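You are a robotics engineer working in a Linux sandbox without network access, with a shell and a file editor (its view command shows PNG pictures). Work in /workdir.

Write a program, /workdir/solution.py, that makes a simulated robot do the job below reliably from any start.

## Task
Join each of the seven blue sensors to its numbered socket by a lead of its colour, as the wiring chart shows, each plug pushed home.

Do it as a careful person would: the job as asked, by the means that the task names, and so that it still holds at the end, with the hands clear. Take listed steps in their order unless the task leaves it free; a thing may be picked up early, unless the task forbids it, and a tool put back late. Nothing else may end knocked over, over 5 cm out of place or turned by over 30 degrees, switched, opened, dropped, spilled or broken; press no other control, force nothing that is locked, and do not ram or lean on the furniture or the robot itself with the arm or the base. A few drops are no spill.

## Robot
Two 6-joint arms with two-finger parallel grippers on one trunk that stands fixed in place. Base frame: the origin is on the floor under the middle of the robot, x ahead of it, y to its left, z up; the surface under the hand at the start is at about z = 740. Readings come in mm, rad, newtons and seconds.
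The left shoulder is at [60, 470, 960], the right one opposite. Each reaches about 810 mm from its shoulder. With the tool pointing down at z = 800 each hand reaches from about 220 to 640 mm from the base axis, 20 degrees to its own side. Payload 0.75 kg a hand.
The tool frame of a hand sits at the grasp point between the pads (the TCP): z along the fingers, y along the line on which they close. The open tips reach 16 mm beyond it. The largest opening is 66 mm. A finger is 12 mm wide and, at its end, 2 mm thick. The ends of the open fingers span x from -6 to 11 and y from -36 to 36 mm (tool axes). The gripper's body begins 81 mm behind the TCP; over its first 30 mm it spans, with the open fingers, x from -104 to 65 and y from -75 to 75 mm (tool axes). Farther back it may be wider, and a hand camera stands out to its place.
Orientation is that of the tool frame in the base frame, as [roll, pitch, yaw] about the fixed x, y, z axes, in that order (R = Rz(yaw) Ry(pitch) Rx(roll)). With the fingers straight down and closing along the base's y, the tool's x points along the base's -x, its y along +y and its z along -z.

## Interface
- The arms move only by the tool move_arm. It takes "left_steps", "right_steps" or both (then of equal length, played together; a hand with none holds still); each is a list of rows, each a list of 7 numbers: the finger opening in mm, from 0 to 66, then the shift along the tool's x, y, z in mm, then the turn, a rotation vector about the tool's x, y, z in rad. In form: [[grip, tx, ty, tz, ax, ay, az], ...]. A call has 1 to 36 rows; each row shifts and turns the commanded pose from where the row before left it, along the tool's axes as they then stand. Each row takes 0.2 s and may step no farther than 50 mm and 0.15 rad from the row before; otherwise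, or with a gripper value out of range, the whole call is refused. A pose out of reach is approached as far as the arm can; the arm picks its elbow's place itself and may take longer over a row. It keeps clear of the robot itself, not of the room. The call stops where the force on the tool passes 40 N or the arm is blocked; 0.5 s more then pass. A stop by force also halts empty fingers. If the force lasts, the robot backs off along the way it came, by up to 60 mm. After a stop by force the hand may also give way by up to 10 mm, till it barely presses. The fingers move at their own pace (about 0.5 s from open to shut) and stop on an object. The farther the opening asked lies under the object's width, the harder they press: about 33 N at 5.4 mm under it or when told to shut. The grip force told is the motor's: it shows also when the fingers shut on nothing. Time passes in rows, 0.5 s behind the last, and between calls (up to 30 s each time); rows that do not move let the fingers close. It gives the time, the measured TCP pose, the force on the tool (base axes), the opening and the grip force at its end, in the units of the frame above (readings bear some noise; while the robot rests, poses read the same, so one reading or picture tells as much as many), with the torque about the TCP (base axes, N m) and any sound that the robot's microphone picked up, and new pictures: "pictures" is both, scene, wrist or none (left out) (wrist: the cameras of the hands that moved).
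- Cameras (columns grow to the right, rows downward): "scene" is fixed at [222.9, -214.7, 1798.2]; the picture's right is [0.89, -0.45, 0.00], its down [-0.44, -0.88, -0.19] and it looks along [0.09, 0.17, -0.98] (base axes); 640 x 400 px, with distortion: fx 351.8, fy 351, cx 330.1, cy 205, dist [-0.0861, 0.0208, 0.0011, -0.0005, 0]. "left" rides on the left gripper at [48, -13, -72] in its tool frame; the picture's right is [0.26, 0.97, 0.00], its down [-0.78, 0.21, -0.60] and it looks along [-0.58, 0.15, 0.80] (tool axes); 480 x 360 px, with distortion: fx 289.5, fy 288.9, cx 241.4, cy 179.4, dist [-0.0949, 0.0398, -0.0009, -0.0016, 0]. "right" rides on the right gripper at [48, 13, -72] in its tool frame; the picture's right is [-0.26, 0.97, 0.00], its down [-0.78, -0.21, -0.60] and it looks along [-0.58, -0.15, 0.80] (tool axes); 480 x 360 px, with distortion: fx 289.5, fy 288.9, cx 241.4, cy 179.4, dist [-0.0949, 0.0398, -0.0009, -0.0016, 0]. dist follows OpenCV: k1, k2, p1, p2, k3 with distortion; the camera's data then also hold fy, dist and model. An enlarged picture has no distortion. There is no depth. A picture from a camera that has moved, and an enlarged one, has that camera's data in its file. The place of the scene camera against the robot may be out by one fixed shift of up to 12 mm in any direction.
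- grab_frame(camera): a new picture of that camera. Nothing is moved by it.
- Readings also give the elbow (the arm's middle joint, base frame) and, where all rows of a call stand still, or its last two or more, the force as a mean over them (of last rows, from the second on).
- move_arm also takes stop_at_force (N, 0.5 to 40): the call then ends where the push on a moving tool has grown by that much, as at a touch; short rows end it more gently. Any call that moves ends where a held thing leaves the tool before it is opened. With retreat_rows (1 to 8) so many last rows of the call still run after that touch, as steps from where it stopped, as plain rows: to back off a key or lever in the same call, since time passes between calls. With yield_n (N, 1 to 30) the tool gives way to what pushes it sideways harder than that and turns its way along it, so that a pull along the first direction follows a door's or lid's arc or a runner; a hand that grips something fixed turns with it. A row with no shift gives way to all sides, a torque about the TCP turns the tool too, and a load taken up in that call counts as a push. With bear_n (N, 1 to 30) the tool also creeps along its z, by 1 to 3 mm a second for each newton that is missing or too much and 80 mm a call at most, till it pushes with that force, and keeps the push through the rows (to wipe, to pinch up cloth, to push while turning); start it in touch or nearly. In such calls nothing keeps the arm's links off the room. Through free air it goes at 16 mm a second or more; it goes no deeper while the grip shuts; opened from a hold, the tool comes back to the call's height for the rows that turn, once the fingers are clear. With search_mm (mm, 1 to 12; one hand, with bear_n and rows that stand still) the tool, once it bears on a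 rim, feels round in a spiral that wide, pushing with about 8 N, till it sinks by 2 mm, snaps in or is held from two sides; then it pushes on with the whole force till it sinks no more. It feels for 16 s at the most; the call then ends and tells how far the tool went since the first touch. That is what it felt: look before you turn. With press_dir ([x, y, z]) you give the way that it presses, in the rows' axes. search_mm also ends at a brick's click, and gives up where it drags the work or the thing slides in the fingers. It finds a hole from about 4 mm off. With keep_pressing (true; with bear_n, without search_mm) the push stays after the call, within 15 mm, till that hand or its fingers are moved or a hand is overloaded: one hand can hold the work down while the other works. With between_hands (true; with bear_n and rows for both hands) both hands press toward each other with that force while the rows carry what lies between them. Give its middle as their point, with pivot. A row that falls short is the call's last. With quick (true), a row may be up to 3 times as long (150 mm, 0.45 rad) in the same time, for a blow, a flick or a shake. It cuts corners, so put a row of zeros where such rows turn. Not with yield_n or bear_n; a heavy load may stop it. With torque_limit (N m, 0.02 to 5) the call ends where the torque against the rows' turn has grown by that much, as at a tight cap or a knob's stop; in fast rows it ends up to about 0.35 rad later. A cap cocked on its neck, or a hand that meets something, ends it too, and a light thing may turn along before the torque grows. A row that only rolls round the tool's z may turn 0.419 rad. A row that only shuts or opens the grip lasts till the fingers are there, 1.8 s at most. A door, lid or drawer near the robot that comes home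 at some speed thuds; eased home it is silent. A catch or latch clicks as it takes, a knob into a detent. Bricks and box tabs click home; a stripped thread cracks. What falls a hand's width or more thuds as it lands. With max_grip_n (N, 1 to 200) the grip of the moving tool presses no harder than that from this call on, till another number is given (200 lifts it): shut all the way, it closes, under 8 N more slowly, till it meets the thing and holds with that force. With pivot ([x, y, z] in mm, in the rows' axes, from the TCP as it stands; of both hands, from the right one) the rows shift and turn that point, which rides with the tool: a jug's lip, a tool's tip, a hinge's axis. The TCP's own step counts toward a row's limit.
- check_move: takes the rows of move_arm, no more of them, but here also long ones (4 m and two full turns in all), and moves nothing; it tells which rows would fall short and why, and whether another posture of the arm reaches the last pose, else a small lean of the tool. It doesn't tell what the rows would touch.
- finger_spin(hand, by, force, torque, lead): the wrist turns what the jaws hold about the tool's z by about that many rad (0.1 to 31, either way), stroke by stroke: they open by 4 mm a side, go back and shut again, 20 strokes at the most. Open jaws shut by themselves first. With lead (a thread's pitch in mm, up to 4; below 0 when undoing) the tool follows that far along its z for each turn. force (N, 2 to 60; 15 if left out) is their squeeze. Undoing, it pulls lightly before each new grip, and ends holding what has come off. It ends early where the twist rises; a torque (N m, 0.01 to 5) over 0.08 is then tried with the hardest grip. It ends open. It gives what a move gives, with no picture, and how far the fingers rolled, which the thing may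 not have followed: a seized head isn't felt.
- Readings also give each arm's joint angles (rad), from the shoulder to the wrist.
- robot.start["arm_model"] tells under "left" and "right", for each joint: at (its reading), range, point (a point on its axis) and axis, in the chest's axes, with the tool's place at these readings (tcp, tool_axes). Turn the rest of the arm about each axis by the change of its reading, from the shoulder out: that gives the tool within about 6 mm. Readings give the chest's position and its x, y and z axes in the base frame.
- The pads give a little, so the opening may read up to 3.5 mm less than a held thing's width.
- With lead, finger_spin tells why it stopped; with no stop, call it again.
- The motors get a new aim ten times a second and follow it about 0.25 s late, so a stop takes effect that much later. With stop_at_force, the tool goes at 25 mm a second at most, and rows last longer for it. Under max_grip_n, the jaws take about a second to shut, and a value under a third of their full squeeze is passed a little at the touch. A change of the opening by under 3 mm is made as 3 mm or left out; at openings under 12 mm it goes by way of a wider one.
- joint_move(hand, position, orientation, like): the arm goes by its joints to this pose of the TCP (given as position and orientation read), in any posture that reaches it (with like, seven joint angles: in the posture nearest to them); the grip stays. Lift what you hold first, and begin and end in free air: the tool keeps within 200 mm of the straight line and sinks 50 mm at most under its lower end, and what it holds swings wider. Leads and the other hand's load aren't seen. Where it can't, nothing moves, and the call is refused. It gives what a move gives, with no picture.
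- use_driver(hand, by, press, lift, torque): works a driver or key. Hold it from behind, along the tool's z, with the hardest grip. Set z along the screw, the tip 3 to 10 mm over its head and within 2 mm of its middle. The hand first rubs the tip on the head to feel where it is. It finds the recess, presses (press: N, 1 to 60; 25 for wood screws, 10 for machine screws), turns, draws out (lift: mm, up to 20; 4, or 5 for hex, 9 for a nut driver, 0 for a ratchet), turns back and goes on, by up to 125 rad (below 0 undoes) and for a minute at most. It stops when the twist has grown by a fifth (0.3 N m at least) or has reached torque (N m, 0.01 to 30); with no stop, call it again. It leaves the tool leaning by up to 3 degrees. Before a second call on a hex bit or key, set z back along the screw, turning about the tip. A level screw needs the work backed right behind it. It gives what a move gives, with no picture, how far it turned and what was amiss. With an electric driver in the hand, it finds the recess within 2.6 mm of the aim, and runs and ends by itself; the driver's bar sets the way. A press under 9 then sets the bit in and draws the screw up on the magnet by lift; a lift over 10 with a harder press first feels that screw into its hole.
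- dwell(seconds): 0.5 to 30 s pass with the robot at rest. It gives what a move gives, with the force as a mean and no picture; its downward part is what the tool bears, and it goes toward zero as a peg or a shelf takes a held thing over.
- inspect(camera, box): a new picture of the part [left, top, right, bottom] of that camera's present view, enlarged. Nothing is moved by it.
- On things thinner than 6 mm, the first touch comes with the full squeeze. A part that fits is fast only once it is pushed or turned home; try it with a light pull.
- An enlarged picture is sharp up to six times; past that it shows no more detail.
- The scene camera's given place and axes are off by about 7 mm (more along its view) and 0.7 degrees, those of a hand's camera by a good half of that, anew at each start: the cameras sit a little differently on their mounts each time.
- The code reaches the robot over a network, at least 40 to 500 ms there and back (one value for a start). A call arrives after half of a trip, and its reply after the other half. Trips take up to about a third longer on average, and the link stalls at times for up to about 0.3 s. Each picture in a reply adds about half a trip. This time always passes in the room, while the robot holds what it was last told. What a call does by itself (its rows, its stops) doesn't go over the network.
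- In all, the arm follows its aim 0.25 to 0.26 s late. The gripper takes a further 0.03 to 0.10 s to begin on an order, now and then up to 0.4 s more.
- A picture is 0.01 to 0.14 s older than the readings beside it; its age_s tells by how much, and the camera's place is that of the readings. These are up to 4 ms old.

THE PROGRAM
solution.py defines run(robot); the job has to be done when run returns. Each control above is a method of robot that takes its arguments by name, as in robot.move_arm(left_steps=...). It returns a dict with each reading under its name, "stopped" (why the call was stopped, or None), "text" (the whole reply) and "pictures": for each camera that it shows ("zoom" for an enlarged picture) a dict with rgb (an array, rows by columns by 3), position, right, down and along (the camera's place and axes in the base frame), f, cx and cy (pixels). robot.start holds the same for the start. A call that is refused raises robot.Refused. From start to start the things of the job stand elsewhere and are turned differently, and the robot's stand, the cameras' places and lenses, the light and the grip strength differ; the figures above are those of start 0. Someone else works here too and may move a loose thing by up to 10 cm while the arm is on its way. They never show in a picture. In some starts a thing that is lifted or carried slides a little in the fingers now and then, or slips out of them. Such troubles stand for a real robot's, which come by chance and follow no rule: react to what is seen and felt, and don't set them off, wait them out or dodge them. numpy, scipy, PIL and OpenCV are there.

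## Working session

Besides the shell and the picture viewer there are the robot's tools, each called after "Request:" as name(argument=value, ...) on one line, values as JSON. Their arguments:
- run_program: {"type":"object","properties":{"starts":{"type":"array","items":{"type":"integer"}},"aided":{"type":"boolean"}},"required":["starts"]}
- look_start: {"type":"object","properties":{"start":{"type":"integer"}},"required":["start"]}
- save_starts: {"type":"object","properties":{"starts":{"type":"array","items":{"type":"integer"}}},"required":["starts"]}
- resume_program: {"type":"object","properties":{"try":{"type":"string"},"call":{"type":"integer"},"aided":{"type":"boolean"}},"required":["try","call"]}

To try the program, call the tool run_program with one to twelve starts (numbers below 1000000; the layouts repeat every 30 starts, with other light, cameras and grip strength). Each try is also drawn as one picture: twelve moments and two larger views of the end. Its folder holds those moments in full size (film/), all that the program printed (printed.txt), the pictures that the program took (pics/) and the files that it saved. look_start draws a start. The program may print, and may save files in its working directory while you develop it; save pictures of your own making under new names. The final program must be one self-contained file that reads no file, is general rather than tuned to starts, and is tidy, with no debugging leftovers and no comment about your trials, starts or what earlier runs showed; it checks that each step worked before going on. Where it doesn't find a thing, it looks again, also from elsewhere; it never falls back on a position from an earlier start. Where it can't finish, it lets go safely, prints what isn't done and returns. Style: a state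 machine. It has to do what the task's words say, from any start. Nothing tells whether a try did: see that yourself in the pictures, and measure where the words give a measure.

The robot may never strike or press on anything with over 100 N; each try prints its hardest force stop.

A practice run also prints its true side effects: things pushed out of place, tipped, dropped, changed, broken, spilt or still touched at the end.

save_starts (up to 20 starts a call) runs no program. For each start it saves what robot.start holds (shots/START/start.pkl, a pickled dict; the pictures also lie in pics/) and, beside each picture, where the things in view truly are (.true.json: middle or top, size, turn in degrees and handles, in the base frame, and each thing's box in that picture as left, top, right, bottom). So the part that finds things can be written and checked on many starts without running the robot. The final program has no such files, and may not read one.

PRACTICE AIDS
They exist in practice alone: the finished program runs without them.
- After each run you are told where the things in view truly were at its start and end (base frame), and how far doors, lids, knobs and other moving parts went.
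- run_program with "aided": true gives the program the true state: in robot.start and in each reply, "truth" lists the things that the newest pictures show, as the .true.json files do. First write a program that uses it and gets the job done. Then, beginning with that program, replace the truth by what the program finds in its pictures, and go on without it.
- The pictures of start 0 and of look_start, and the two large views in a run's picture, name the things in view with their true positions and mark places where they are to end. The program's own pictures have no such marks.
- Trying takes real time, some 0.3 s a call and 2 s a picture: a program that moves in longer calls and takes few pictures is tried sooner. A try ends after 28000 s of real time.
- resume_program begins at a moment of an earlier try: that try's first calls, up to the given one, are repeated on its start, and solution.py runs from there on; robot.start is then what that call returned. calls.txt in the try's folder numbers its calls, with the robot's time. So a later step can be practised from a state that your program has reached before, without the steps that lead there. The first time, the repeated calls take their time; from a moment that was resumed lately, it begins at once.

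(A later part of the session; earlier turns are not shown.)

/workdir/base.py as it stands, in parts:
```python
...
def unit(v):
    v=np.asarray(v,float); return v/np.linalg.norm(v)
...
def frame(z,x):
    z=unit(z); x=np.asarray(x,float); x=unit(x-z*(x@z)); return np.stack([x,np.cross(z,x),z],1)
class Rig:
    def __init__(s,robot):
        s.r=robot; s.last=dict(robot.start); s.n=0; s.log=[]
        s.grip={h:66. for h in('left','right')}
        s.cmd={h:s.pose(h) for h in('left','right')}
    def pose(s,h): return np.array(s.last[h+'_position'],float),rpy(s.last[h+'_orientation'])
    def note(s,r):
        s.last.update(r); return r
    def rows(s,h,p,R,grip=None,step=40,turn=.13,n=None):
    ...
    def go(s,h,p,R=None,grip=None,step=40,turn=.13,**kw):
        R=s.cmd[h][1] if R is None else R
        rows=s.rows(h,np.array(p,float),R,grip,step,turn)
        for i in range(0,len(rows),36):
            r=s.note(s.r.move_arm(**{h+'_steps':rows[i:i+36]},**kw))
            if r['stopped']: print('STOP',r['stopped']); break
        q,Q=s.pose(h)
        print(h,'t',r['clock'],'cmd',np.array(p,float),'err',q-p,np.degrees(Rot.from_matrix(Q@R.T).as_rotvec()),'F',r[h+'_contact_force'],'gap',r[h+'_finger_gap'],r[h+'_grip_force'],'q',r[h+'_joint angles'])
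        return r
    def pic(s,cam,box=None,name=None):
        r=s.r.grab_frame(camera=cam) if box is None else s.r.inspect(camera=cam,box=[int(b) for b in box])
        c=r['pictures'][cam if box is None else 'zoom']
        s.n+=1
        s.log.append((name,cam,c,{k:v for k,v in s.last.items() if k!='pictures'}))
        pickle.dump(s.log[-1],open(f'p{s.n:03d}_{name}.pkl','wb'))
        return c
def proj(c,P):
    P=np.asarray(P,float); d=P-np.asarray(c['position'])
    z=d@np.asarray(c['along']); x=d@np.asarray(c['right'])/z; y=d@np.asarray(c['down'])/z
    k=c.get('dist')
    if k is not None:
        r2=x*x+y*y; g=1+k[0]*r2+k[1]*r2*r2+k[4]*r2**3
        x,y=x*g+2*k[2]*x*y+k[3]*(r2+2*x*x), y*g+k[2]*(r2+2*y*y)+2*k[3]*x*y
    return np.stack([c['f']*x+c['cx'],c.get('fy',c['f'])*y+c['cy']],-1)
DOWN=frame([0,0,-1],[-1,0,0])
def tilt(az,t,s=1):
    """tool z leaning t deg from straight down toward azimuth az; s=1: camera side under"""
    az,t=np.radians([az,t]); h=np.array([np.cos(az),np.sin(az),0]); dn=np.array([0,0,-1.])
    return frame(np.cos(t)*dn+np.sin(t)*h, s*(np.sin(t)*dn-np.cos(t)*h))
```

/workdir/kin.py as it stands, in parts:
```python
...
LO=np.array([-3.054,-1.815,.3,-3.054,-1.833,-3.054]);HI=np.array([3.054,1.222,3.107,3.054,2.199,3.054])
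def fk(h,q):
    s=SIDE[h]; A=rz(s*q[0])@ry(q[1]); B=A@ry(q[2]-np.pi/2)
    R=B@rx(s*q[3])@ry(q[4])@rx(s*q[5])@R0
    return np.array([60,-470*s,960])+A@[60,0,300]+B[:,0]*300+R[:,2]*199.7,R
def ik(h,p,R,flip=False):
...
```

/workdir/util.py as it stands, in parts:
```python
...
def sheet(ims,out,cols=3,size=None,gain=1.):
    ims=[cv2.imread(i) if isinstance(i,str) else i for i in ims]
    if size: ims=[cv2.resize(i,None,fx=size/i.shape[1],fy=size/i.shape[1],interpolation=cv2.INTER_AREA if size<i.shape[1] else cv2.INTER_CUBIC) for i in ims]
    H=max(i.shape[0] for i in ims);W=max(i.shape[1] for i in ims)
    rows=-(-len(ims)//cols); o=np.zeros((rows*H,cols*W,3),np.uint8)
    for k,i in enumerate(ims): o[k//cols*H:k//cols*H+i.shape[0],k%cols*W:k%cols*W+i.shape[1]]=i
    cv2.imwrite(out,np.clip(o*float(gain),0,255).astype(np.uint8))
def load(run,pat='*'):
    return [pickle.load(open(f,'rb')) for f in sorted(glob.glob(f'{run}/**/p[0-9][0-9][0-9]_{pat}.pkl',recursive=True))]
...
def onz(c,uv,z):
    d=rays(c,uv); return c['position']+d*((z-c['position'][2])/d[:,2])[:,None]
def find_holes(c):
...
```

View /workdir/v/a.png

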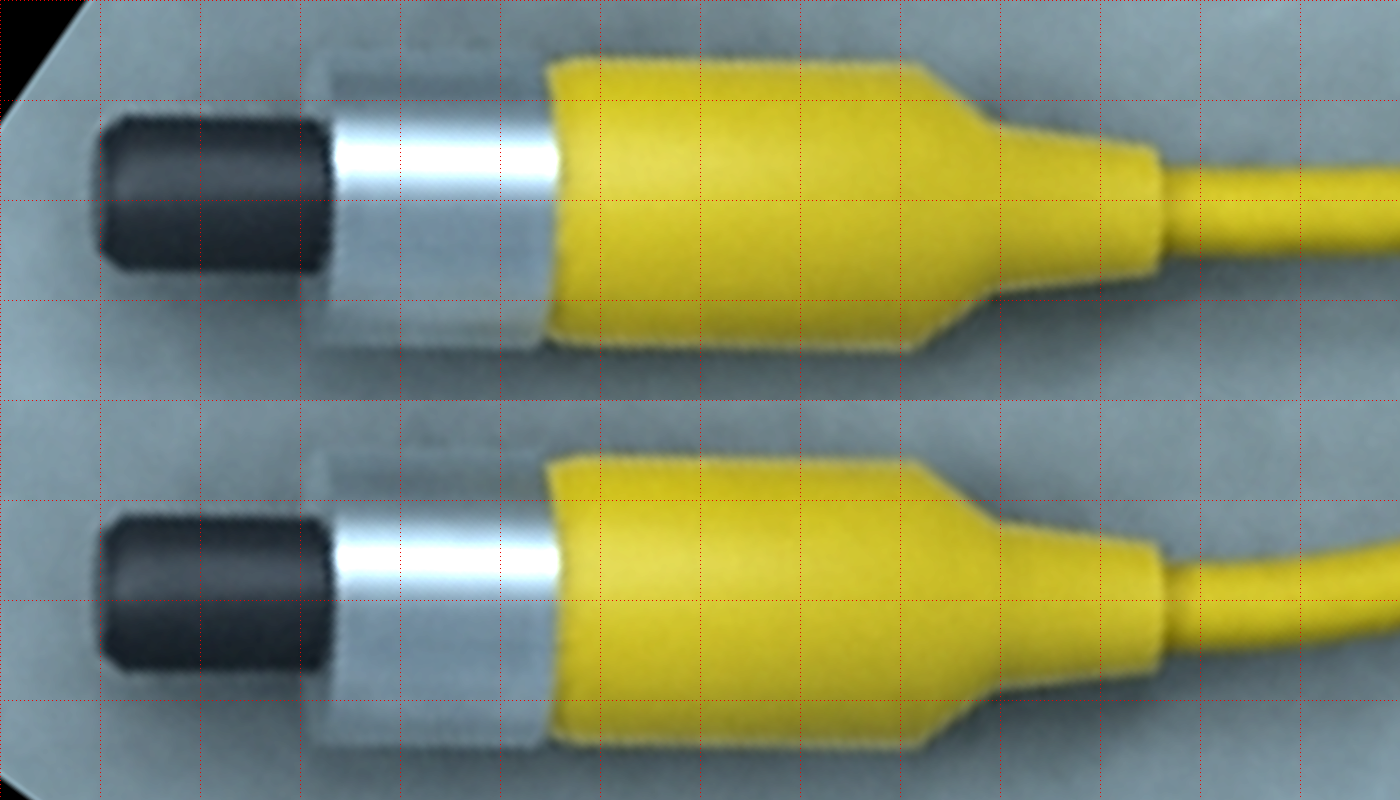

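```bash
cd /workdir; python3 - <<'E'
s=open('base.py').read()
s=s.replace("class Rig:","LOG=open('log.txt','w')\ndef log(*a): print(*a,file=LOG,flush=True)\nclass Rig:").replace("print(h,'t'","log(h,'t'").replace("print('STOP'","log('STOP'")
s+='''
def locate(g):
    c=g.pic('scene',name='all')
    im=c['rgb'].astype(float); m=(im[...,2]>1.8*im[...,0]+15)&(im[...,2]>1.45*im[...,1])
    vv,uu=np.nonzero(m); d=np.stack([(uu-c['cx'])/c['f'],(vv-c['cy'])/c['f'],np.ones(len(uu))],1)@np.array([c['right'],c['down'],c['along']])
    P=c['position']+d*((790-c['position'][2])/d[:,2])[:,None]
    P=P[(P[:,0]<680)&(P[:,0]>400)&(abs(P[:,1])<330)]
    return (np.percentile(P,3,axis=0)+np.percentile(P,97,axis=0))/2+[-45,0,0]
def zoom(g,cam,c,P,w,name):
    u,v=proj(c,P); H,W=c['rgb'].shape[:2]; hh=w*H/W
    u=np.clip(u,w/2,W-w/2); v=np.clip(v,hh/2,H-hh/2)
    return g.pic(cam,[u-w/2,v-hh/2,u+w/2,v+hh/2],name=name)
'''
open('base.py','w').write(s)
E
cat > e3.py <<'E'
def run(robot):
    g=Rig(robot); sc=robot.start['pictures']['scene']
    g.go('left',[420,520,1050],DOWN)
    g.go('right',[330,-600,1100],DOWN)
    C=locate(g); zoom(g,'scene',sc,C,160,'z')
    rng=np.random.default_rng(1)
    for h,sg in (('right',-1),('left',1)):
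        g.go(h,C+[-60,sg*250,200],DOWN)
        n=0
        while n<16:
            R=tilt(sg*rng.uniform(-110,30),rng.uniform(-10,50))
            v=R@unit([-.58+.78*.33,.15*sg,.8+.6*.33]); cam=C+[0,sg*20,0]-v*rng.uniform(230,290); p=cam-R@[48,-13*sg,-72]
            q=ik(h,p,R)
            if q is None or (q<LO+.1).any() or (q>HI-.1).any() or q[4]<.3 or p[2]<850 or p[0]<220: continue
            g.go(h,p,R); g.pic(h,name='hand'); n+=1
        g.go(h,C+[-60,sg*250,200],DOWN)
        if h=='right':
            g.go(h,[400,-330,1000],frame([0.5,1,0],[-1,0,0]),grip=14); zoom(g,'scene',sc,g.pose(h)[0]-g.pose(h)[1][:,2]*90,220,'grip')
            g.go(h,[400,-330,1000],frame([0.5,1,0],[0,0,1])); zoom(g,'scene',sc,g.pose(h)[0]-g.pose(h)[1][:,2]*90,220,'grip')
            g.go(h,[400,-330,1000],DOWN,grip=66)
        g.go(h,[330,sg*600,1100],DOWN)
E
cat kin.py base.py e3.py > solution.py
```

```text
(no output)
```

Request:
run_program(starts=[0,8,16])

```text
start 0: the program ran to its end; ended at 110 s after 79 calls; force stops 0; side effects: none; picture: runs/006_start0/film.png
truly, at the start (base frame, mm): yellow sensor lead middle [324.0, 121.0, 743.0]; yellow plug middle [277.0, 15.0, 747.0], turned -15.0 degrees; yellow plug middle [316.0, 5.0, 747.0], turned 167.0 degrees; yellow sensor lead middle [401.0, -426.0, 743.0]; yellow plug middle [343.0, -329.0, 747.0], turned -152.0 degrees; yellow plug middle [378.0, -310.0, 747.0], turned 28.0 degrees; orange sensor lead middle [298.0, 254.0, 743.0]; orange plug middle [273.0, 141.0, 747.0], turned -4.0 degrees; orange plug middle [313.0, 139.0, 747.0], turned 178.0 degrees; black sensor lead middle [471.0, -478.0, 743.0]; black plug middle [412.0, -378.0, 747.0], turned -160.0 degrees; black plug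 middle [449.0, -364.0, 747.0], turned 21.0 degrees; orange sensor lead middle [400.0, 263.0, 743.0]; orange plug middle [450.0, 159.0, 747.0], turned 35.0 degrees; orange plug middle [483.0, 183.0, 747.0], turned -143.0 degrees; black sensor lead middle [570.0, 229.0, 743.0]
truly, at the end (base frame, mm): yellow sensor lead middle [324.0, 121.0, 743.0]; yellow plug middle [277.0, 15.0, 747.0], turned -15.0 degrees; yellow plug middle [316.0, 5.0, 747.0], turned 167.0 degrees; yellow sensor lead middle [401.0, -426.0, 743.0]; yellow plug middle [343.0, -329.0, 747.0], turned -152.0 degrees; yellow plug middle [378.0, -310.0, 747.0], turned 28.0 degrees; orange sensor lead middle [298.0, 254.0, 743.0]; orange plug middle [273.0, 141.0, 747.0], turned -4.0 degrees; orange plug middle [313.0, 139.0, 747.0], turned 178.0 degrees; black sensor lead middle [471.0, -478.0, 743.0]; black plug middle [412.0, -378.0, 747.0], turned -160.0 degrees; black plug middle [449.0, -364.0, 747.0], turned 21.0 degrees; orange sensor lead middle [400.0, 263.0, 743.0]; orange plug middle [450.0, 159.0, 747.0], turned 35.0 degrees; orange plug middle [483.0, 183.0, 747.0], turned -143.0 degrees; black sensor lead middle [570.0, 229.0, 743.0]

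start 8: the program ran to its end; ended at 110 s after 79 calls; force stops 0; side effects: none; picture: runs/006_start8/film.png
truly, at the start (base frame, mm): yellow sensor lead middle [319.0, 356.0, 743.0]; yellow plug middle [304.0, 241.0, 747.0], turned 1.0 degrees; yellow plug middle [344.0, 242.0, 747.0], turned -177.0 degrees; yellow sensor lead middle [360.0, -368.0, 743.0]; yellow plug middle [305.0, -265.0, 747.0], turned -163.0 degrees; yellow plug middle [343.0, -253.0, 747.0], turned 19.0 degrees; orange sensor lead middle [389.0, 342.0, 743.0]; orange plug middle [382.0, 226.0, 747.0], turned 5.0 degrees; orange plug middle [422.0, 231.0, 747.0], turned -173.0 degrees; black sensor lead middle [378.0, -231.0, 743.0]; black plug middle [290.0, -155.0, 747.0], turned -141.0 degrees; black plug middle [321.0, -130.0, 747.0], turned 40.0 degrees; orange sensor lead middle [475.0, 351.0, 743.0]; orange plug middle [455.0, 237.0, 747.0], turned -1.0 degrees; orange plug middle [495.0, 237.0, 747.0], turned -179.0 degrees; black sensor lead middle [562.0, 363.0, 743.0]
truly, at the end (base frame, mm): yellow sensor lead middle [319.0, 356.0, 743.0]; yellow plug middle [304.0, 241.0, 747.0], turned 1.0 degrees; yellow plug middle [344.0, 242.0, 747.0], turned -177.0 degrees; yellow sensor lead middle [360.0, -368.0, 743.0]; yellow plug middle [305.0, -265.0, 747.0], turned -163.0 degrees; yellow plug middle [343.0, -253.0, 747.0], turned 19.0 degrees; orange sensor lead middle [389.0, 342.0, 743.0]; orange plug middle [382.0, 226.0, 747.0], turned 5.0 degrees; orange plug middle [422.0, 231.0, 747.0], turned -173.0 degrees; black sensor lead middle [378.0, -231.0, 743.0]; black plug middle [290.0, -155.0, 747.0], turned -141.0 degrees; black plug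 middle [321.0, -130.0, 747.0], turned 40.0 degrees; orange sensor lead middle [475.0, 351.0, 743.0]; orange plug middle [455.0, 237.0, 747.0], turned -1.0 degrees; orange plug middle [495.0, 237.0, 747.0], turned -179.0 degrees; black sensor lead middle [562.0, 363.0, 743.0]

start 16: the program ran to its end; ended at 108 s after 79 calls; force stops 0; side effects: none; picture: runs/006_start16/film.png
truly, at the start (base frame, mm): yellow sensor lead middle [345.0, 271.0, 743.0]; yellow plug middle [297.0, 180.0, 747.0], turned -41.0 degrees; yellow plug middle [328.0, 155.0, 747.0], turned -43.0 degrees; yellow sensor lead middle [306.0, -288.0, 743.0]; yellow plug middle [280.0, -174.0, 747.0], turned -178.0 degrees; yellow plug middle [320.0, -172.0, 747.0], turned 4.0 degrees; orange sensor lead middle [421.0, 380.0, 743.0]; orange plug middle [366.0, 278.0, 747.0], turned 163.0 degrees; orange plug middle [404.0, 265.0, 747.0], turned 162.0 degrees; black sensor lead middle [425.0, -329.0, 743.0]; black plug middle [416.0, -213.0, 747.0], turned 174.0 degrees; black plug middle [456.0, -216.0, 747.0], turned -5.0 degrees; orange sensor lead middle [488.0, 341.0, 743.0]; orange plug middle [458.0, 230.0, 747.0], turned -6.0 degrees; orange plug middle [497.0, 226.0, 747.0], turned 175.0 degrees; black sensor lead middle [617.0, 337.0, 743.0]
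truly, at the end (base frame, mm): yellow sensor lead middle [345.0, 271.0, 743.0]; yellow plug middle [297.0, 180.0, 747.0], turned -41.0 degrees; yellow plug middle [328.0, 155.0, 747.0], turned -43.0 degrees; yellow sensor lead middle [306.0, -288.0, 743.0]; yellow plug middle [280.0, -174.0, 747.0], turned -178.0 degrees; yellow plug middle [320.0, -172.0, 747.0], turned 4.0 degrees; orange sensor lead middle [421.0, 380.0, 743.0]; orange plug middle [366.0, 278.0, 747.0], turned 163.0 degrees; orange plug middle [404.0, 265.0, 747.0], turned 162.0 degrees; black sensor lead middle [425.0, -329.0, 743.0]; black plug middle [416.0, -213.0, 747.0], turned 174.0 degrees; black plug middle [456.0, -216.0, 747.0], turned -5.0 degrees; orange sensor lead middle [488.0, 341.0, 743.0]; orange plug middle [458.0, 230.0, 747.0], turned -6.0 degrees; orange plug middle [497.0, 226.0, 747.0], turned 175.0 degrees; black sensor lead middle [617.0, 337.0, 743.0]
```

```bash
cd /workdir; cat > fit3.py <<'E'
from util import *; from kin import *
from scipy.optimize import least_squares
import itertools
np.set_printoptions(precision=1,suppress=True,linewidth=200)
G0=np.array([[115*r,44*k,14*r] for r in(0,1) for k in range(7)],float)
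def moved(c,x,about):
    R=Rot.from_rotvec(x[3:]).as_matrix(); d=dict(c); d['position']=about+R@(c['position']-about)+x[:3]
    for k in('right','down','along'): d[k]=R@c[k]
    return d
OUT=[]
for s in (0,8,16):
    c=load(f'runs/006_start{s}','z')[0][2]; P=onz(c,find_holes(c)[:,:2],780); best=None
    for o in P:
        dd=np.linalg.norm(P[:,None,:2]-(G0+o)[:,:2],axis=2); n=(dd.min(0)<9).sum()
        if best is None or n>best[0]: best=n,o
    G=G0+best[1]; print(s,best)
    for l in load(f'runs/006_start{s}','hand'):
        h,c=l[1:3]; uv=find_holes(c)[:,:2]; U=proj(c,G); T=np.array(l[3][h+'_position']); best=(1e9,)
        for i in range(14):
            for u in uv:
                if np.linalg.norm(u-U[i])>45: continue
                d=np.linalg.norm((U+u-U[i])[:,None]-uv,axis=2); m=d.min(1)<14
                if m.sum()<7: continue
                f=least_squares(lambda x:(proj(moved(c,x,T),G[m])-uv[d.argmin(1)[m]]).ravel(),np.zeros(6),loss='soft_l1',f_scale=.5,x_scale=[1,1,1,.01,.01,.01])
                sc=-(np.abs(f.fun.reshape(-1,2)).max(1)<1).sum()+np.linalg.norm(f.x[:3])/30
                if sc<best[0]: best=sc,f.x,np.median(abs(f.fun)),m
        if best[0]<-6 and best[3][:7].sum()>1 and best[3][7:].sum()>1:
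            q=np.delete(l[3][h+'_joint angles'],2); Q=Rot.from_euler('xyz',l[3][h+'_orientation']).as_matrix()
            OUT.append((s,h,q,T,Q,best[1],np.array(l[3][h+'_contact_force'])))
            if s==0: print(h,np.degrees(q),best[1][:3],np.degrees(best[1][3:]),'tool',Q.T@best[1][:3],np.degrees(Q.T@best[1][3:]),round(best[0]),round(best[2],2))
pickle.dump(OUT,open('v/err.pkl','wb'))
sheet([l[2]['rgb'][:,:,::-1] for l in load('runs/006_start8','grip')+load('runs/006_start0','grip')],'v/a.png',2,gain=2)
E
python3 fit3.py
```

```text
0 (np.int64(12), array([ 419.6, -182.3,  780. ]))
right [49.7 39.1 52.1 -7.8 86.4 72.5] [-3.9 14.8 -3.5] [ 1.9 -1.6 -1.7] tool [ 9.7 12.2  2.1] [-2.1 -0.7  2.1] -8 0.06
right [ 53.   29.6  70.8 -12.8  73.4  62.2] [-5.  15.3 -3. ] [ 2.2 -1.3 -1.5] tool [ 7.1 14.6  1.2] [-1.9 -1.   2. ] -7 0.06
right [  14.    28.7   84.2   37.3   72.6 -105.3] [-4.   4.6 -6.8] [-0.8 -0.4 -2.5] tool [-0.6  2.5  8.8] [1.6 0.8 1.9] -9 0.1
right [ 26.8   7.4 122.1  50.2  29.4 -77.7] [-4.7  5.1 -4.5] [ 0.2 -0.4 -2.4] tool [0.7 6.4 5.2] [ 1.6 -0.4  1.7] -7 0.06
right [42.6 36.4 55.2  0.2 90.2 -4.3] [-7.7 10.  -4.7] [ 1.7 -2.1 -2. ] tool [-2.1 12.4  4.8] [ 0.3 -2.7  2. ] -10 0.11
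right [ 36.8  25.5  72.5   4.1  79.1 -45.3] [-5.   8.6 -3.7] [ 1.  -1.4 -2.1] tool [-7.4  6.2  4.4] [ 1.4 -1.2  1.9] -11 0.07
right [ 31.3  10.2  97.9  14.2  58.6 -45.6] [-4.5  7.3 -3.6] [ 1.2 -1.1 -2.1] tool [-4.   6.6  5.2] [ 1.3 -1.6  1.8] -10 0.1
right [ 65.7  37.   68.1 -34.3  77.4  98.3] [-5.7 16.8 -4.6] [ 2.9 -1.1 -0.5] tool [12.7 13.  -2.9] [-2.3  0.2  2.1] -8 0.06
right [ 41.1  29.7  60.7  -0.2  90.1 -30.2] [-5.   7.4 -4.5] [ 1.7 -1.4 -1.9] tool [-5.5  7.1  4.5] [ 0.8 -2.1  1.9] -10 0.15
right [43.  39.1 47.8  0.3 96.1  5.1] [-6.3 11.9 -4.1] [ 1.2 -1.6 -2.1] tool [-2.6 13.3  4. ] [-0.  -2.   2.1] -10 0.09
right [ 61.6  18.4  92.1 -26.8  59.3  71.7] [-7.4 16.3 -3.1] [ 2.8 -0.8 -0.8] tool [ 7.6 16.5 -0.5] [-2.1 -0.8  1.9] -9 0.06
right [ 23.3  25.8  79.9  22.9  72.3 -87.4] [-3.2  5.6 -5.4] [ 0.2 -0.9 -2.4] tool [-3.7  1.7  7.4] [1.7 0.  1.9] -10 0.11
right [ 16.9  23.6  86.2  30.4  70.9 -94.6] [-3.3  4.7 -6.3] [-0.2 -0.7 -2.4] tool [-1.6  2.2  8.1] [1.7 0.2 1.8] -10 0.08
right [45.4 25.1 70.6 -1.3 78.9 18.5] [-6.3 12.8 -3.3] [ 1.6 -1.5 -1.9] tool [ 0.1 14.2  3.4] [-0.6 -2.1  1.9] -12 0.05
right [ 45.3   8.9 102.7  -3.1  48.9   8.2] [-6.3 12.5 -2. ] [ 2.  -1.  -1.6] tool [-2.1 13.7  2.9] [-0.4 -2.   1.9] -11 0.08
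right [  12.6   16.8  106.5   47.5   56.7 -103.7] [-4.5  4.4 -7.2] [-0.7 -0.1 -2.5] tool [1.2 4.6 8.3] [1.7 0.7 1.8] -8 0.06
left [ 73.1  46.8  57.4 -40.2  62.6  78.4] [-2.3  7.3  0.3] [ 0.5  0.3 -1.5] tool [ 2.5  6.9 -2.4] [0.6 0.4 1.5] -10 0.09
left [ 43.6  28.8  77.2  20.4  52.6 -45.5] [2.8 3.5 2.7] [-1.1 -1.  -1.6] tool [ 1.4  3.3 -3.8] [ 0.1 -1.2  1.8] -9 0.04
left [ 34.4  44.9  48.4  29.   78.3 -75.7] [0.5 3.1 3.1] [-1.4 -1.3 -1.5] tool [ 1.2 -0.4 -4.2] [-0.6 -1.   2.2] -9 0.06
left [ 43.9  30.7  85.6  31.1  37.4 -52.9] [3.  4.1 2.9] [-0.8 -1.4 -1.1] tool [ 0.9  3.8 -4.3] [-0.3 -1.1  1.6] -8 0.06
left [ 40.2  40.5  58.8  25.   65.8 -62.1] [1.5 3.1 2.4] [-1.3 -1.2 -1.6] tool [ 1.7  1.2 -3.7] [-0.4 -1.2  2. ] -8 0.04
left [ 68.9  53.9  34.7 -25.9  77.6  62.3] [-1.6  7.4  0.5] [ 0.   0.3 -2. ] tool [ 2.2  7.  -1.7] [1.  0.3 1.7] -11 0.07
left [ 52.2  38.7  62.8   3.9  57.3 -11.2] [1.5 4.  2.1] [-0.9 -0.5 -1.8] tool [ 1.9  3.3 -2.9] [ 0.6 -1.1  1.7] -9 0.05
left [56.2 29.6 80.4 -3.6 41.8  6.9] [1.3 4.4 2.2] [-0.5 -0.7 -1.6] tool [ 1.3  3.8 -3.2] [ 0.5 -0.8  1.5] -9 0.05
left [ 70.   28.6  86.8 -42.3  39.7  69.1] [-0.9  6.   0.9] [ 0.4 -0.3 -1.3] tool [ 2.1  4.9 -3.1] [ 0.5 -0.1  1.3] -10 0.06
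left [53.5 43.4 47.8  1.2 72.  -5.5] [1.  4.1 1.4] [-0.9 -0.3 -2. ] tool [ 2.5  3.  -2.2] [ 0.8 -1.   1.8] -9 0.07
left [ 62.2  29.8  87.4 -26.4  32.   41.4] [0.5 5.6 2.1] [-0.  -0.5 -1.4] tool [ 1.3  4.7 -3.6] [ 0.6 -0.4  1.3] -11 0.04
left [ 67.3  37.   66.8 -26.8  55.5  55.4] [-0.7  6.2  0.8] [ 0.  -0.  -1.6] tool [ 2.2  5.5 -2.3] [ 0.8 -0.   1.4] -12 0.12
left [ 52.2  44.4  38.9   3.   83.6 -14.7] [0.2 3.3 1. ] [-1.  -0.3 -2.1] tool [ 2.6  1.4 -1.7] [ 0.5 -1.   2. ] -10 0.06
left [ 52.4  29.1  79.6   5.6  43.2 -10.6] [2.1 4.1 2.3] [-0.6 -0.7 -1.5] tool [ 1.1  3.9 -3.3] [ 0.4 -0.9  1.5] -10 0.06
left [53.6 41.9 55.2  1.1 62.7 -3.8] [1.1 3.9 1.8] [-0.7 -0.4 -1.8] tool [ 1.9  3.1 -2.6] [ 0.6 -0.8  1.6] -8 0.05
8 (np.int64(14), array([ 395.8, -115.7,  780. ]))
16 (np.int64(14), array([ 418.2, -137.9,  780. ]))
```

View /workdir/v/a.png

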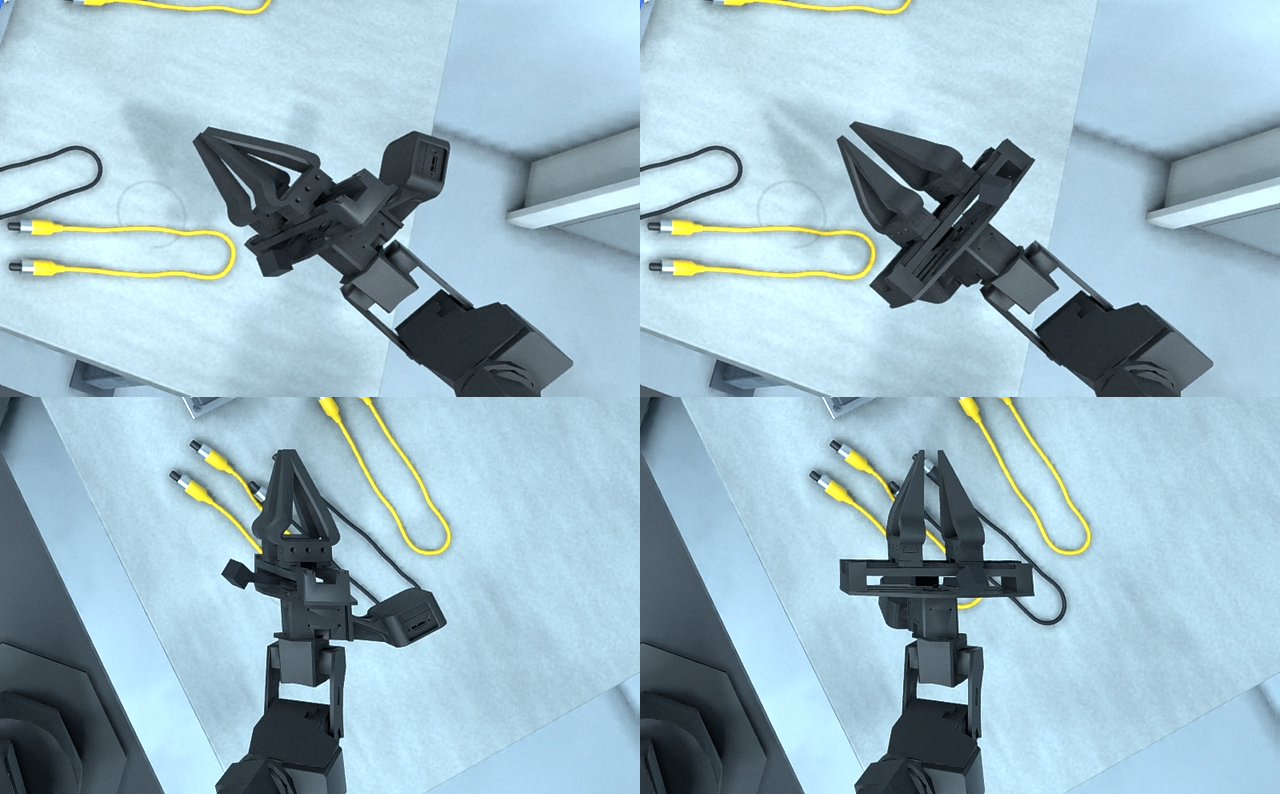

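```bash
cd /workdir; cat > fit4.py <<'E'
from util import *; from kin import *
from scipy.optimize import least_squares
np.set_printoptions(precision=2,suppress=True,linewidth=200)
O=pickle.load(open('v/err.pkl','rb'))
def lever(h,q):
    s=SIDE[h]; A=rz(s*q[0])@ry(q[1]); B=A@ry(q[2]-np.pi/2); C=B@rx(s*q[3]); p,R=fk(h,q)
    S=np.array([60,-470*s,960.]); E=S+A@[60,0,300]; W=E+B[:,0]*300
    ax=[np.array([0,0,s]),A[:,1],A[:,1],s*B[:,0],C[:,1],s*R[:,2]]; pt=[S,S,E,W,W,W]
    ms=[(.8,S+A@[20,0,200],1),(.7,E+B[:,0]*200,2),(.8,W+R[:,2]*90-R[:,0]*10,5)]
    return np.array([sum(np.cross(c-pt[j],[0,0,-m*9.81e-3])@ax[j] for m,c,k in ms if k>=j) for j in range(6)])
for sag in (0,1):
  for s in (0,8,16):
    D=[o for o in O if o[0]==s]
    def res(x,raw=False):
        r=[]
        for _,h,q,T,Q,e,F in D:
            y=x[3+18*(h=='left'):][:18]
            p0,R0_=fk(h,q); p,R=fk(h,q+np.radians(y[:6]+sag*y[12:]*lever(h,q)))
            p=p+R@y[6:9]; R=R@Rot.from_rotvec(np.radians(y[9:12])).as_matrix()
            r.append(np.r_[p-p0+x[:3]-e[:3],np.degrees(Rot.from_matrix(R@R0_.T).as_rotvec()-e[3:])])
        if raw: return np.array(r)
        pr=np.r_[[2]*6,[3]*3,[.3]*3,[1]*6]
        return np.r_[(np.array(r)/[.4,.4,.4,.1,.1,.1]).ravel(),x/np.r_[[8]*3,pr,pr]]
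    f=least_squares(res,np.zeros(39),loss='soft_l1'); print(s,len(D),f.x[:3],'rms',np.std(res(f.x,True),0)); print(f.x[3:].reshape(2,18))
E
python3 fit4.py
```

```text
0 31 [-7.25  5.74 -3.5 ] rms [0.39 0.43 0.3  0.14 0.12 0.05]
[[ 0.15 -0.06 -0.09 -0.29 -1.91  2.13  2.63  3.03  1.44 -0.21  0.02  0.03 -0.    0.    0.    0.    0.    0.  ]
 [-0.5   0.34 -0.88  0.85 -0.25 -2.5  -2.77  3.35 -1.94  0.17 -0.06  0.04  0.    0.    0.    0.    0.    0.  ]]
8 19 [-26.87  11.27  -2.54] rms [ 0.61 21.15  0.51  0.1   0.12  0.08]
[[ 1.3  -0.03 -0.26 -2.08 -1.6   1.46 -3.84  0.48  1.49 -0.3  -0.11  0.03 -0.   -0.    0.   -0.   -0.    0.  ]
 [-0.03  0.18 -0.34 -1.37  0.78  2.09  1.66  2.51 -3.31 -0.08  0.24 -0.03  0.    0.    0.    0.    0.    0.  ]]
16 31 [ 1.64 -8.68 -3.71] rms [0.56 0.33 0.38 0.13 0.13 0.09]
[[ 0.15 -0.17 -0.02  0.59  0.4  -0.44 -3.96  1.36  4.07 -0.46 -0.25 -0.01  0.    0.   -0.    0.    0.    0.  ]
 [-0.38  0.17  0.07 -0.61  2.14 -4.61  2.91 -5.41 -1.68  0.32 -0.23  0.04  0.    0.    0.    0.    0.    0.  ]]
0 31 [-7.72  5.94 -2.11] rms [0.37 0.43 0.3  0.12 0.11 0.05]
[[ 0.1  -0.03  0.55 -0.26 -1.95  2.08  2.62  2.9   2.33 -0.22 -0.07  0.03  0.    0.01 -0.18  0.29  0.33 -0.01]
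 [-0.52  0.77 -1.12  0.85 -0.3  -2.52 -2.94  3.39 -1.55  0.17 -0.14  0.04  0.   -0.03  0.05  0.19  0.09  0.  ]]
8 19 [-28.61  10.62   0.17] rms [ 0.78 20.85  0.5   0.1   0.1   0.07]
[[ 1.19  0.82  0.24 -2.12 -1.42  1.38 -4.71  0.98  1.91 -0.39 -0.27  0.03  0.   -0.06 -0.19  0.68 -1.3   0.01]
 [-0.16  0.81  0.93 -1.41  0.75  1.98  1.93  2.54 -2.26 -0.01  0.3  -0.03 -0.   -0.05 -0.36 -0.06 -1.09 -0.  ]]
16 31 [ 0.78 -7.73 -3.57] rms [0.5  0.35 0.38 0.13 0.12 0.09]
[[ 0.04 -0.16 -0.1   0.58  0.41 -0.54 -3.8   1.13  4.12 -0.52 -0.24 -0.01 -0.   -0.    0.03 -0.02 -0.26  0.01]
 [-0.41  0.8  -0.24 -0.58  2.11 -4.64  2.57 -5.46 -2.36  0.31 -0.17  0.04 -0.   -0.05  0.01 -0.27 -0.03  0.01]]
```

```bash
cd /workdir; cat > e4.py <<'E'
def run(robot):
    g=Rig(robot); h='right'; D=[]
    g.go('left',[420,520,1050],DOWN)
    p=np.array([450,-200,900.]); R=tilt(0,50)
    g.go(h,p,R); q0=ik(h,p,R)
    def to(q,tag,hold=0,n=1):
        rows=g.rows(h,*fk(h,q),n=n)+[[66,0,0,0,0,0,0]]*hold
        r=g.note(robot.move_arm(right_steps=rows)); rec(q,tag)
    def rec(q,tag):
        qm=ik(h,*g.pose(h)); log(tag,g.last['clock'],'cmd',1e3*(q-q0),'meas',1e3*(qm-q0),'lag',1e3*(q-qm),'F',g.last[h+'_contact_force'])
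    rec(q0,'start'); g.note(robot.dwell(seconds=2)); rec(q0,'dwell')
    for a in (5,10,15,20,30,40,35,30,20,10,0,-10,-20,-40,0):
        to(q0+a*1e-3,'step')
    g.note(robot.dwell(seconds=2)); rec(q0,'dwell')
    for k in range(2):
        to(q0+(.04,-.04)[k],'away')
        rows=[]
        for a in np.linspace(30,0,12)*np.array([1,-1]*6): rows+=g.rows(h,*fk(h,q0+a*1e-3),n=1)
        g.note(robot.move_arm(right_steps=rows)); rec(q0,'dither')
    for n in (1,3,8):
        to(q0+.05,f'n{n}',n=n); to(q0,f'n{n}',n=n)
E
cat kin.py base.py e4.py > solution.py
```

```text
(no output)
```

Request:
run_program(starts=[3])

```text
start 3: the program crashed; ended at 27 s after 21 calls; force stops 0; side effects: none; picture: runs/007_start3/film.png
truly, at the start (base frame, mm): yellow sensor lead middle [251.0, 197.0, 742.0]; yellow plug middle [286.0, 87.0, 747.0], turned 28.0 degrees; yellow plug middle [321.0, 106.0, 747.0], turned 28.0 degrees; yellow sensor lead middle [244.0, -327.0, 741.0]; yellow plug middle [289.0, -220.0, 747.0], turned -34.0 degrees; yellow plug middle [322.0, -242.0, 747.0], turned -34.0 degrees; orange sensor lead middle [370.0, 271.0, 743.0]; orange plug middle [376.0, 155.0, 747.0], turned 12.0 degrees; orange plug middle [415.0, 164.0, 747.0], turned -166.0 degrees; black sensor lead middle [447.0, -485.0, 743.0]; black plug middle [423.0, -371.0, 747.0], turned -179.0 degrees; black plug middle [463.0, -370.0, 747.0], turned 3.0 degrees; orange sensor lead middle [481.0, 235.0, 743.0]; orange plug middle [463.0, 122.0, 747.0], turned -1.0 degrees; orange plug middle [500.0, 121.0, 747.0], turned -176.0 degrees; black sensor lead middle [564.0, 298.0, 743.0]
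truly, at the end (base frame, mm): yellow sensor lead middle [251.0, 197.0, 742.0]; yellow plug middle [286.0, 87.0, 747.0], turned 28.0 degrees; yellow plug middle [321.0, 106.0, 747.0], turned 28.0 degrees; yellow sensor lead middle [244.0, -327.0, 741.0]; yellow plug middle [322.0, -242.0, 747.0], turned -34.0 degrees; orange sensor lead middle [370.0, 271.0, 743.0]; orange plug middle [376.0, 155.0, 747.0], turned 12.0 degrees; orange plug middle [415.0, 164.0, 747.0], turned -166.0 degrees; black sensor lead middle [447.0, -485.0, 743.0]; black plug middle [423.0, -371.0, 747.0], turned -179.0 degrees; black plug middle [463.0, -370.0, 747.0], turned 3.0 degrees; orange sensor lead middle [481.0, 235.0, 743.0]; orange plug middle [463.0, 122.0, 747.0], turned -1.0 degrees; orange plug middle [500.0, 121.0, 747.0], turned -176.0 degrees; black sensor lead middle [564.0, 298.0, 743.0]; black plug middle [533.0, 190.0, 747.0], turned -5.0 degrees
Traceback (most recent call last):
  File "solution.py", line 110, in run
    g.note(robot.move_arm(right_steps=rows)); rec(q0,'dither')
           ~~~~~~~~~~~~~~^^^^^^^^^^^^^^^^^^
Refused: row 2 steps farther than a row can; nothing moved
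```

```bash
cd /workdir; cat runs/007_start3/log.txt | sed 's/  */ /g'
```

```text
left t 2.5 cmd [ 420. 520. 1050.] err [-5.2 -0.7 -2. ] [-0.72 0.63 -0.09] F [-7.0, -0.4, -2.1] gap 65.9 0.1 q [-0.143, 0.005, 0.0, 1.606, 0.01, 1.545, -0.145]
right t 4.7 cmd [ 450. -200. 900.] err [-0.1 3. 5.8] [ 1.27 0.01 -0.69] F [1.3, 0.9, 3.7] gap 65.9 0.1 q [0.853, 0.267, 0.0, 2.032, -1.328, 0.632, 1.93]
start 4.7 cmd [0. 0. 0. 0. 0. 0.] meas [ 3.8 -9.64 -10.6 25.95 2.58 -5.31] lag [ -3.8 9.64 10.6 -25.95 -2.58 5.31] F [1.3, 0.9, 3.7]
dwell 7.4 cmd [0. 0. 0. 0. 0. 0.] meas [ 3.58 -8.12 -5.53 6.73 0.78 3.41] lag [-3.58 8.12 5.53 -6.73 -0.78 -3.41] F [-0.2, 1.4, 3.4]
step 8.4 cmd [5. 5. 5. 5. 5. 5.] meas [ 3.69 -6.24 1.01 2. 0.41 10.29] lag [ 1.31 11.24 3.99 3. 4.59 -5.29] F [0.8, 0.5, 2.0]
step 9.4 cmd [10. 10. 10. 10. 10. 10.] meas [ 6.48 -2.78 7.53 4.27 -0.16 16.79] lag [ 3.52 12.78 2.47 5.73 10.16 -6.79] F [1.4, 0.8, 2.7]
step 10.4 cmd [15. 15. 15. 15. 15. 15.] meas [11.59 4.43 10.68 21.7 11.51 12.21] lag [ 3.41 10.57 4.32 -6.7 3.49 2.79] F [-0.4, -2.3, 1.3]
step 11.4 cmd [20. 20. 20. 20. 20. 20.] meas [15.96 9.16 11.4 23.59 15.59 18.07] lag [ 4.04 10.84 8.6 -3.59 4.41 1.93] F [1.2, -0.6, 2.4]
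step 12.4 cmd [30. 30. 30. 30. 30. 30.] meas [27.59 18.73 25.25 23.03 23.96 39.92] lag [ 2.41 11.27 4.75 6.97 6.04 -9.92] F [0.8, 0.3, 3.4]
step 13.3 cmd [40. 40. 40. 40. 40. 40.] meas [38.37 30.52 31.27 38.99 35.95 41.47] lag [ 1.63 9.48 8.73 1.01 4.05 -1.47] F [1.7, 0.9, 3.2]
step 14.3 cmd [35. 35. 35. 35. 35. 35.] meas [38.62 30.73 31.18 42.74 37.18 31.24] lag [-3.62 4.27 3.82 -7.74 -2.18 3.76] F [-0.4, 0.6, 0.9]
step 15.3 cmd [30. 30. 30. 30. 30. 30.] meas [35.25 30.42 30.85 39.24 33.54 34.07] lag [-5.25 -0.42 -0.85 -9.24 -3.54 -4.07] F [-1.9, -1.6, -0.8]
step 16.3 cmd [20. 20. 20. 20. 20. 20.] meas [24.81 32.07 28.03 16.82 21.68 31.43] lag [ -4.81 -12.07 -8.03 3.18 -1.68 -11.43] F [0.8, 1.2, -4.9]
step 17.3 cmd [10. 10. 10. 10. 10. 10.] meas [13.63 24.11 16.83 12.25 10.02 17.39] lag [ -3.63 -14.11 -6.83 -2.25 -0.02 -7.39] F [0.1, 0.5, -5.5]
step 18.3 cmd [0. 0. 0. 0. 0. 0.] meas [ 2.12 12.97 5.59 11.71 -0.05 0.14] lag [ -2.12 -12.97 -5.59 -11.71 0.05 -0.14] F [0.6, 0.7, -5.2]
step 19.4 cmd [-10. -10. -10. -10. -10. -10.] meas [ -8.27 5.36 -1.92 -12.21 -8.52 -0.24] lag [ -1.73 -15.36 -8.08 2.21 -1.48 -9.76] F [-0.7, 1.6, -5.8]
step 20.4 cmd [-20. -20. -20. -20. -20. -20.] meas [-19.88 -5.05 -13.87 -13.9 -23.3 -20.19] lag [ -0.12 -14.95 -6.13 -6.1 3.3 0.19] F [-0.2, 0.5, -5.0]
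step 21.5 cmd [-40. -40. -40. -40. -40. -40.] meas [-39.44 -25.42 -35.38 -30.39 -40.31 -46.78] lag [ -0.56 -14.58 -4.62 -9.61 0.31 6.78] F [-0.4, 0.9, -5.5]
step 22.5 cmd [0. 0. 0. 0. 0. 0.] meas [ -1.56 -9.57 -3.24 -11.02 -5.55 12.9 ] lag [ 1.56 9.57 3.24 11.02 5.55 -12.9 ] F [1.0, 0.2, 2.3]
dwell 25.3 cmd [0. 0. 0. 0. 0. 0.] meas [ 0.02 -8.47 0.43 -5.34 -2.17 10.88] lag [ -0.02 8.47 -0.43 5.34 2.17 -10.88] F [-0.4, -1.1, 1.2]
away 26.2 cmd [40. 40. 40. 40. 40. 40.] meas [36.49 29.43 33.24 30.95 28.45 47.09] lag [ 3.51 10.57 6.76 9.05 11.55 -7.09] F [1.0, 0.2, 2.2]
```

```bash
cd /workdir; cat > e4.py <<'E'
def run(robot):
    g=Rig(robot); h='right'; D=[]
    g.go('left',[420,520,1050],DOWN)
    p=np.array([450,-200,900.]); R=tilt(0,50)
    g.go(h,p,R); q0=ik(h,p,R)
    def to(q,tag,hold=0,n=1):
        rows=g.rows(h,*fk(h,q),n=n)+[[66,0,0,0,0,0,0]]*hold
        r=g.note(robot.move_arm(right_steps=rows)); rec(q,tag)
    def rec(q,tag):
        qm=ik(h,*g.pose(h)); log(tag,g.last['clock'],'lag',np.round(1e3*(q-qm)),'dp',g.pose(h)[0]-fk(h,q)[0],'F',g.last[h+'_contact_force'])
    rec(q0,'start')
    for k in range(4): g.note(robot.dwell(seconds=.5)); rec(q0,'dwell')
    for k in range(2): g.note(robot.dwell(seconds=4)); rec(q0,'dwell')
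    for k in range(3): to(q0,'same')
    for k in range(4):
        to(q0+(.04,-.04)[k%2],'away')
        rows=[]
        for a in np.linspace(20,0,12)*np.array([1,-1]*6) if k<2 else np.repeat(np.linspace(16,0,6)*np.array([1,-1]*3),2): rows+=g.rows(h,*fk(h,q0+a*1e-3),n=1)
        g.note(robot.move_arm(right_steps=rows)); rec(q0,'dither')
        g.note(robot.dwell(seconds=1)); rec(q0,'dwell')
    for n in (1,8):
        to(q0+.04,f'n{n}',n=n); to(q0,f'n{n}',n=n)
        for k in range(2): g.note(robot.dwell(seconds=.5)); rec(q0,'dwell')
    r=g.pic(h,name='a'); r=robot.grab_frame(camera=h); log(r.keys(), r['text'])
E
cat kin.py base.py e4.py > solution.py
```

```text
(no output)
```

Request:
run_program(starts=[3])

```text
start 3: the program crashed; ended at 30 s after 16 calls; force stops 0; side effects: none; picture: runs/008_start3/film.png
truly, at the start (base frame, mm): yellow sensor lead middle [251.0, 197.0, 742.0]; yellow plug middle [286.0, 87.0, 747.0], turned 28.0 degrees; yellow plug middle [321.0, 106.0, 747.0], turned 28.0 degrees; yellow sensor lead middle [244.0, -327.0, 741.0]; yellow plug middle [289.0, -220.0, 747.0], turned -34.0 degrees; yellow plug middle [322.0, -242.0, 747.0], turned -34.0 degrees; orange sensor lead middle [370.0, 271.0, 743.0]; orange plug middle [376.0, 155.0, 747.0], turned 12.0 degrees; orange plug middle [415.0, 164.0, 747.0], turned -166.0 degrees; black sensor lead middle [447.0, -485.0, 743.0]; black plug middle [423.0, -371.0, 747.0], turned -179.0 degrees; black plug middle [463.0, -370.0, 747.0], turned 3.0 degrees; orange sensor lead middle [481.0, 235.0, 743.0]; orange plug middle [463.0, 122.0, 747.0], turned -1.0 degrees; orange plug middle [500.0, 121.0, 747.0], turned -176.0 degrees; black sensor lead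 middle [564.0, 298.0, 743.0]
truly, at the end (base frame, mm): yellow sensor lead middle [251.0, 197.0, 742.0]; yellow plug middle [286.0, 87.0, 747.0], turned 28.0 degrees; yellow plug middle [321.0, 106.0, 747.0], turned 28.0 degrees; yellow sensor lead middle [244.0, -327.0, 741.0]; orange sensor lead middle [370.0, 271.0, 743.0]; orange plug middle [376.0, 155.0, 747.0], turned 12.0 degrees; orange plug middle [415.0, 164.0, 747.0], turned -166.0 degrees; black sensor lead middle [447.0, -485.0, 743.0]; black plug middle [423.0, -371.0, 747.0], turned -179.0 degrees; black plug middle [463.0, -370.0, 747.0], turned 3.0 degrees; orange sensor lead middle [481.0, 235.0, 743.0]; orange plug middle [463.0, 122.0, 747.0], turned -1.0 degrees; orange plug middle [500.0, 121.0, 747.0], turned -176.0 degrees; black sensor lead middle [564.0, 298.0, 743.0]; black plug middle [533.0, 190.0, 747.0], turned -5.0 degrees; black plug middle [553.0, 183.0, 747.0], turned 167.0 degrees
Traceback (most recent call last):
  File "solution.py", line 110, in run
    g.note(robot.move_arm(right_steps=rows)); rec(q0,'dither')
           ~~~~~~~~~~~~~~^^^^^^^^^^^^^^^^^^
Refused: row 1 steps farther than a row can; nothing moved
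```

```bash
cd /workdir; cat runs/008_start3/log.txt | sed 's/  */ /g'
```

```text
left t 2.5 cmd [ 420. 520. 1050.] err [-4.9 -0.1 -2. ] [-0.72 0.63 -0.09] F [-7.0, -0.4, -2.1] gap 65.9 0.1 q [-0.145, 0.007, 0.0, 1.604, 0.01, 1.545, -0.147]
right t 4.7 cmd [ 450. -200. 900.] err [-0.5 3.2 6.3] [ 1.23 -0.1 -0.33] F [0.5, 2.3, 3.7] gap 65.9 0.0 q [0.855, 0.265, 0.0, 2.033, -1.332, 0.632, 1.93]
start 4.7 lag [ -4. 12. 7. -19. 1. 4.] dp [-0.5 3.2 6.3] F [0.5, 2.3, 3.7]
dwell 5.9 lag [-5. 11. 4. -3. 2. -1.] dp [-0.3 3.5 5.9] F [1.1, 2.4, 3.3]
dwell 7.2 lag [-4. 11. 4. -5. 3. 1.] dp [-0.5 3.5 5.5] F [0.3, 0.8, 3.6]
dwell 8.5 lag [-5. 10. 3. -5. 2. 1.] dp [-0.6 3.3 5.2] F [0.3, 1.1, 3.4]
dwell 9.8 lag [-5. 9. 3. -3. 2. -1.] dp [-0.6 3.2 4.9] F [0.1, 0.5, 2.2]
dwell 14.6 lag [-4. 9. 2. -6. 2. 2.] dp [-0.9 2.8 4.3] F [0.2, -0.1, 2.6]
dwell 19.3 lag [-4. 8. 2. -7. 3. 3.] dp [-0.9 2.5 3.4] F [-0.3, -1.5, 2.6]
same 20.3 lag [-3. 8. 1. -6. 4. 3.] dp [-0.9 2.4 3.3] F [-0.6, 0.5, 2.8]
same 21.3 lag [-3. 7. 1. -5. 4. 1.] dp [-0.9 2.4 3.1] F [-0.4, -0.4, 1.7]
same 22.3 lag [-3. 7. 1. -5. 4. 1.] dp [-0.9 2.3 3. ] F [-1.3, -0.2, 2.0]
away 23.3 lag [-0. 12. 7. 3. 6. -4.] dp [2.1 3.94 7.2 ] F [1.0, 0.2, 2.6]
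dither 26.5 lag [-0. -1. -2. -2. 3. -6.] dp [-1. 0. -1.6] F [0.7, 0.7, -1.8]
dwell 28.2 lag [-0. -1. -2. -3. 3. -5.] dp [-0.9 0. -1.5] F [1.5, 2.1, -2.1]
away 29.2 lag [ -2. -10. -11. -6. 0. -7.] dp [-3.65 -1.91 -9.26] F [0.1, 0.8, -4.1]
```

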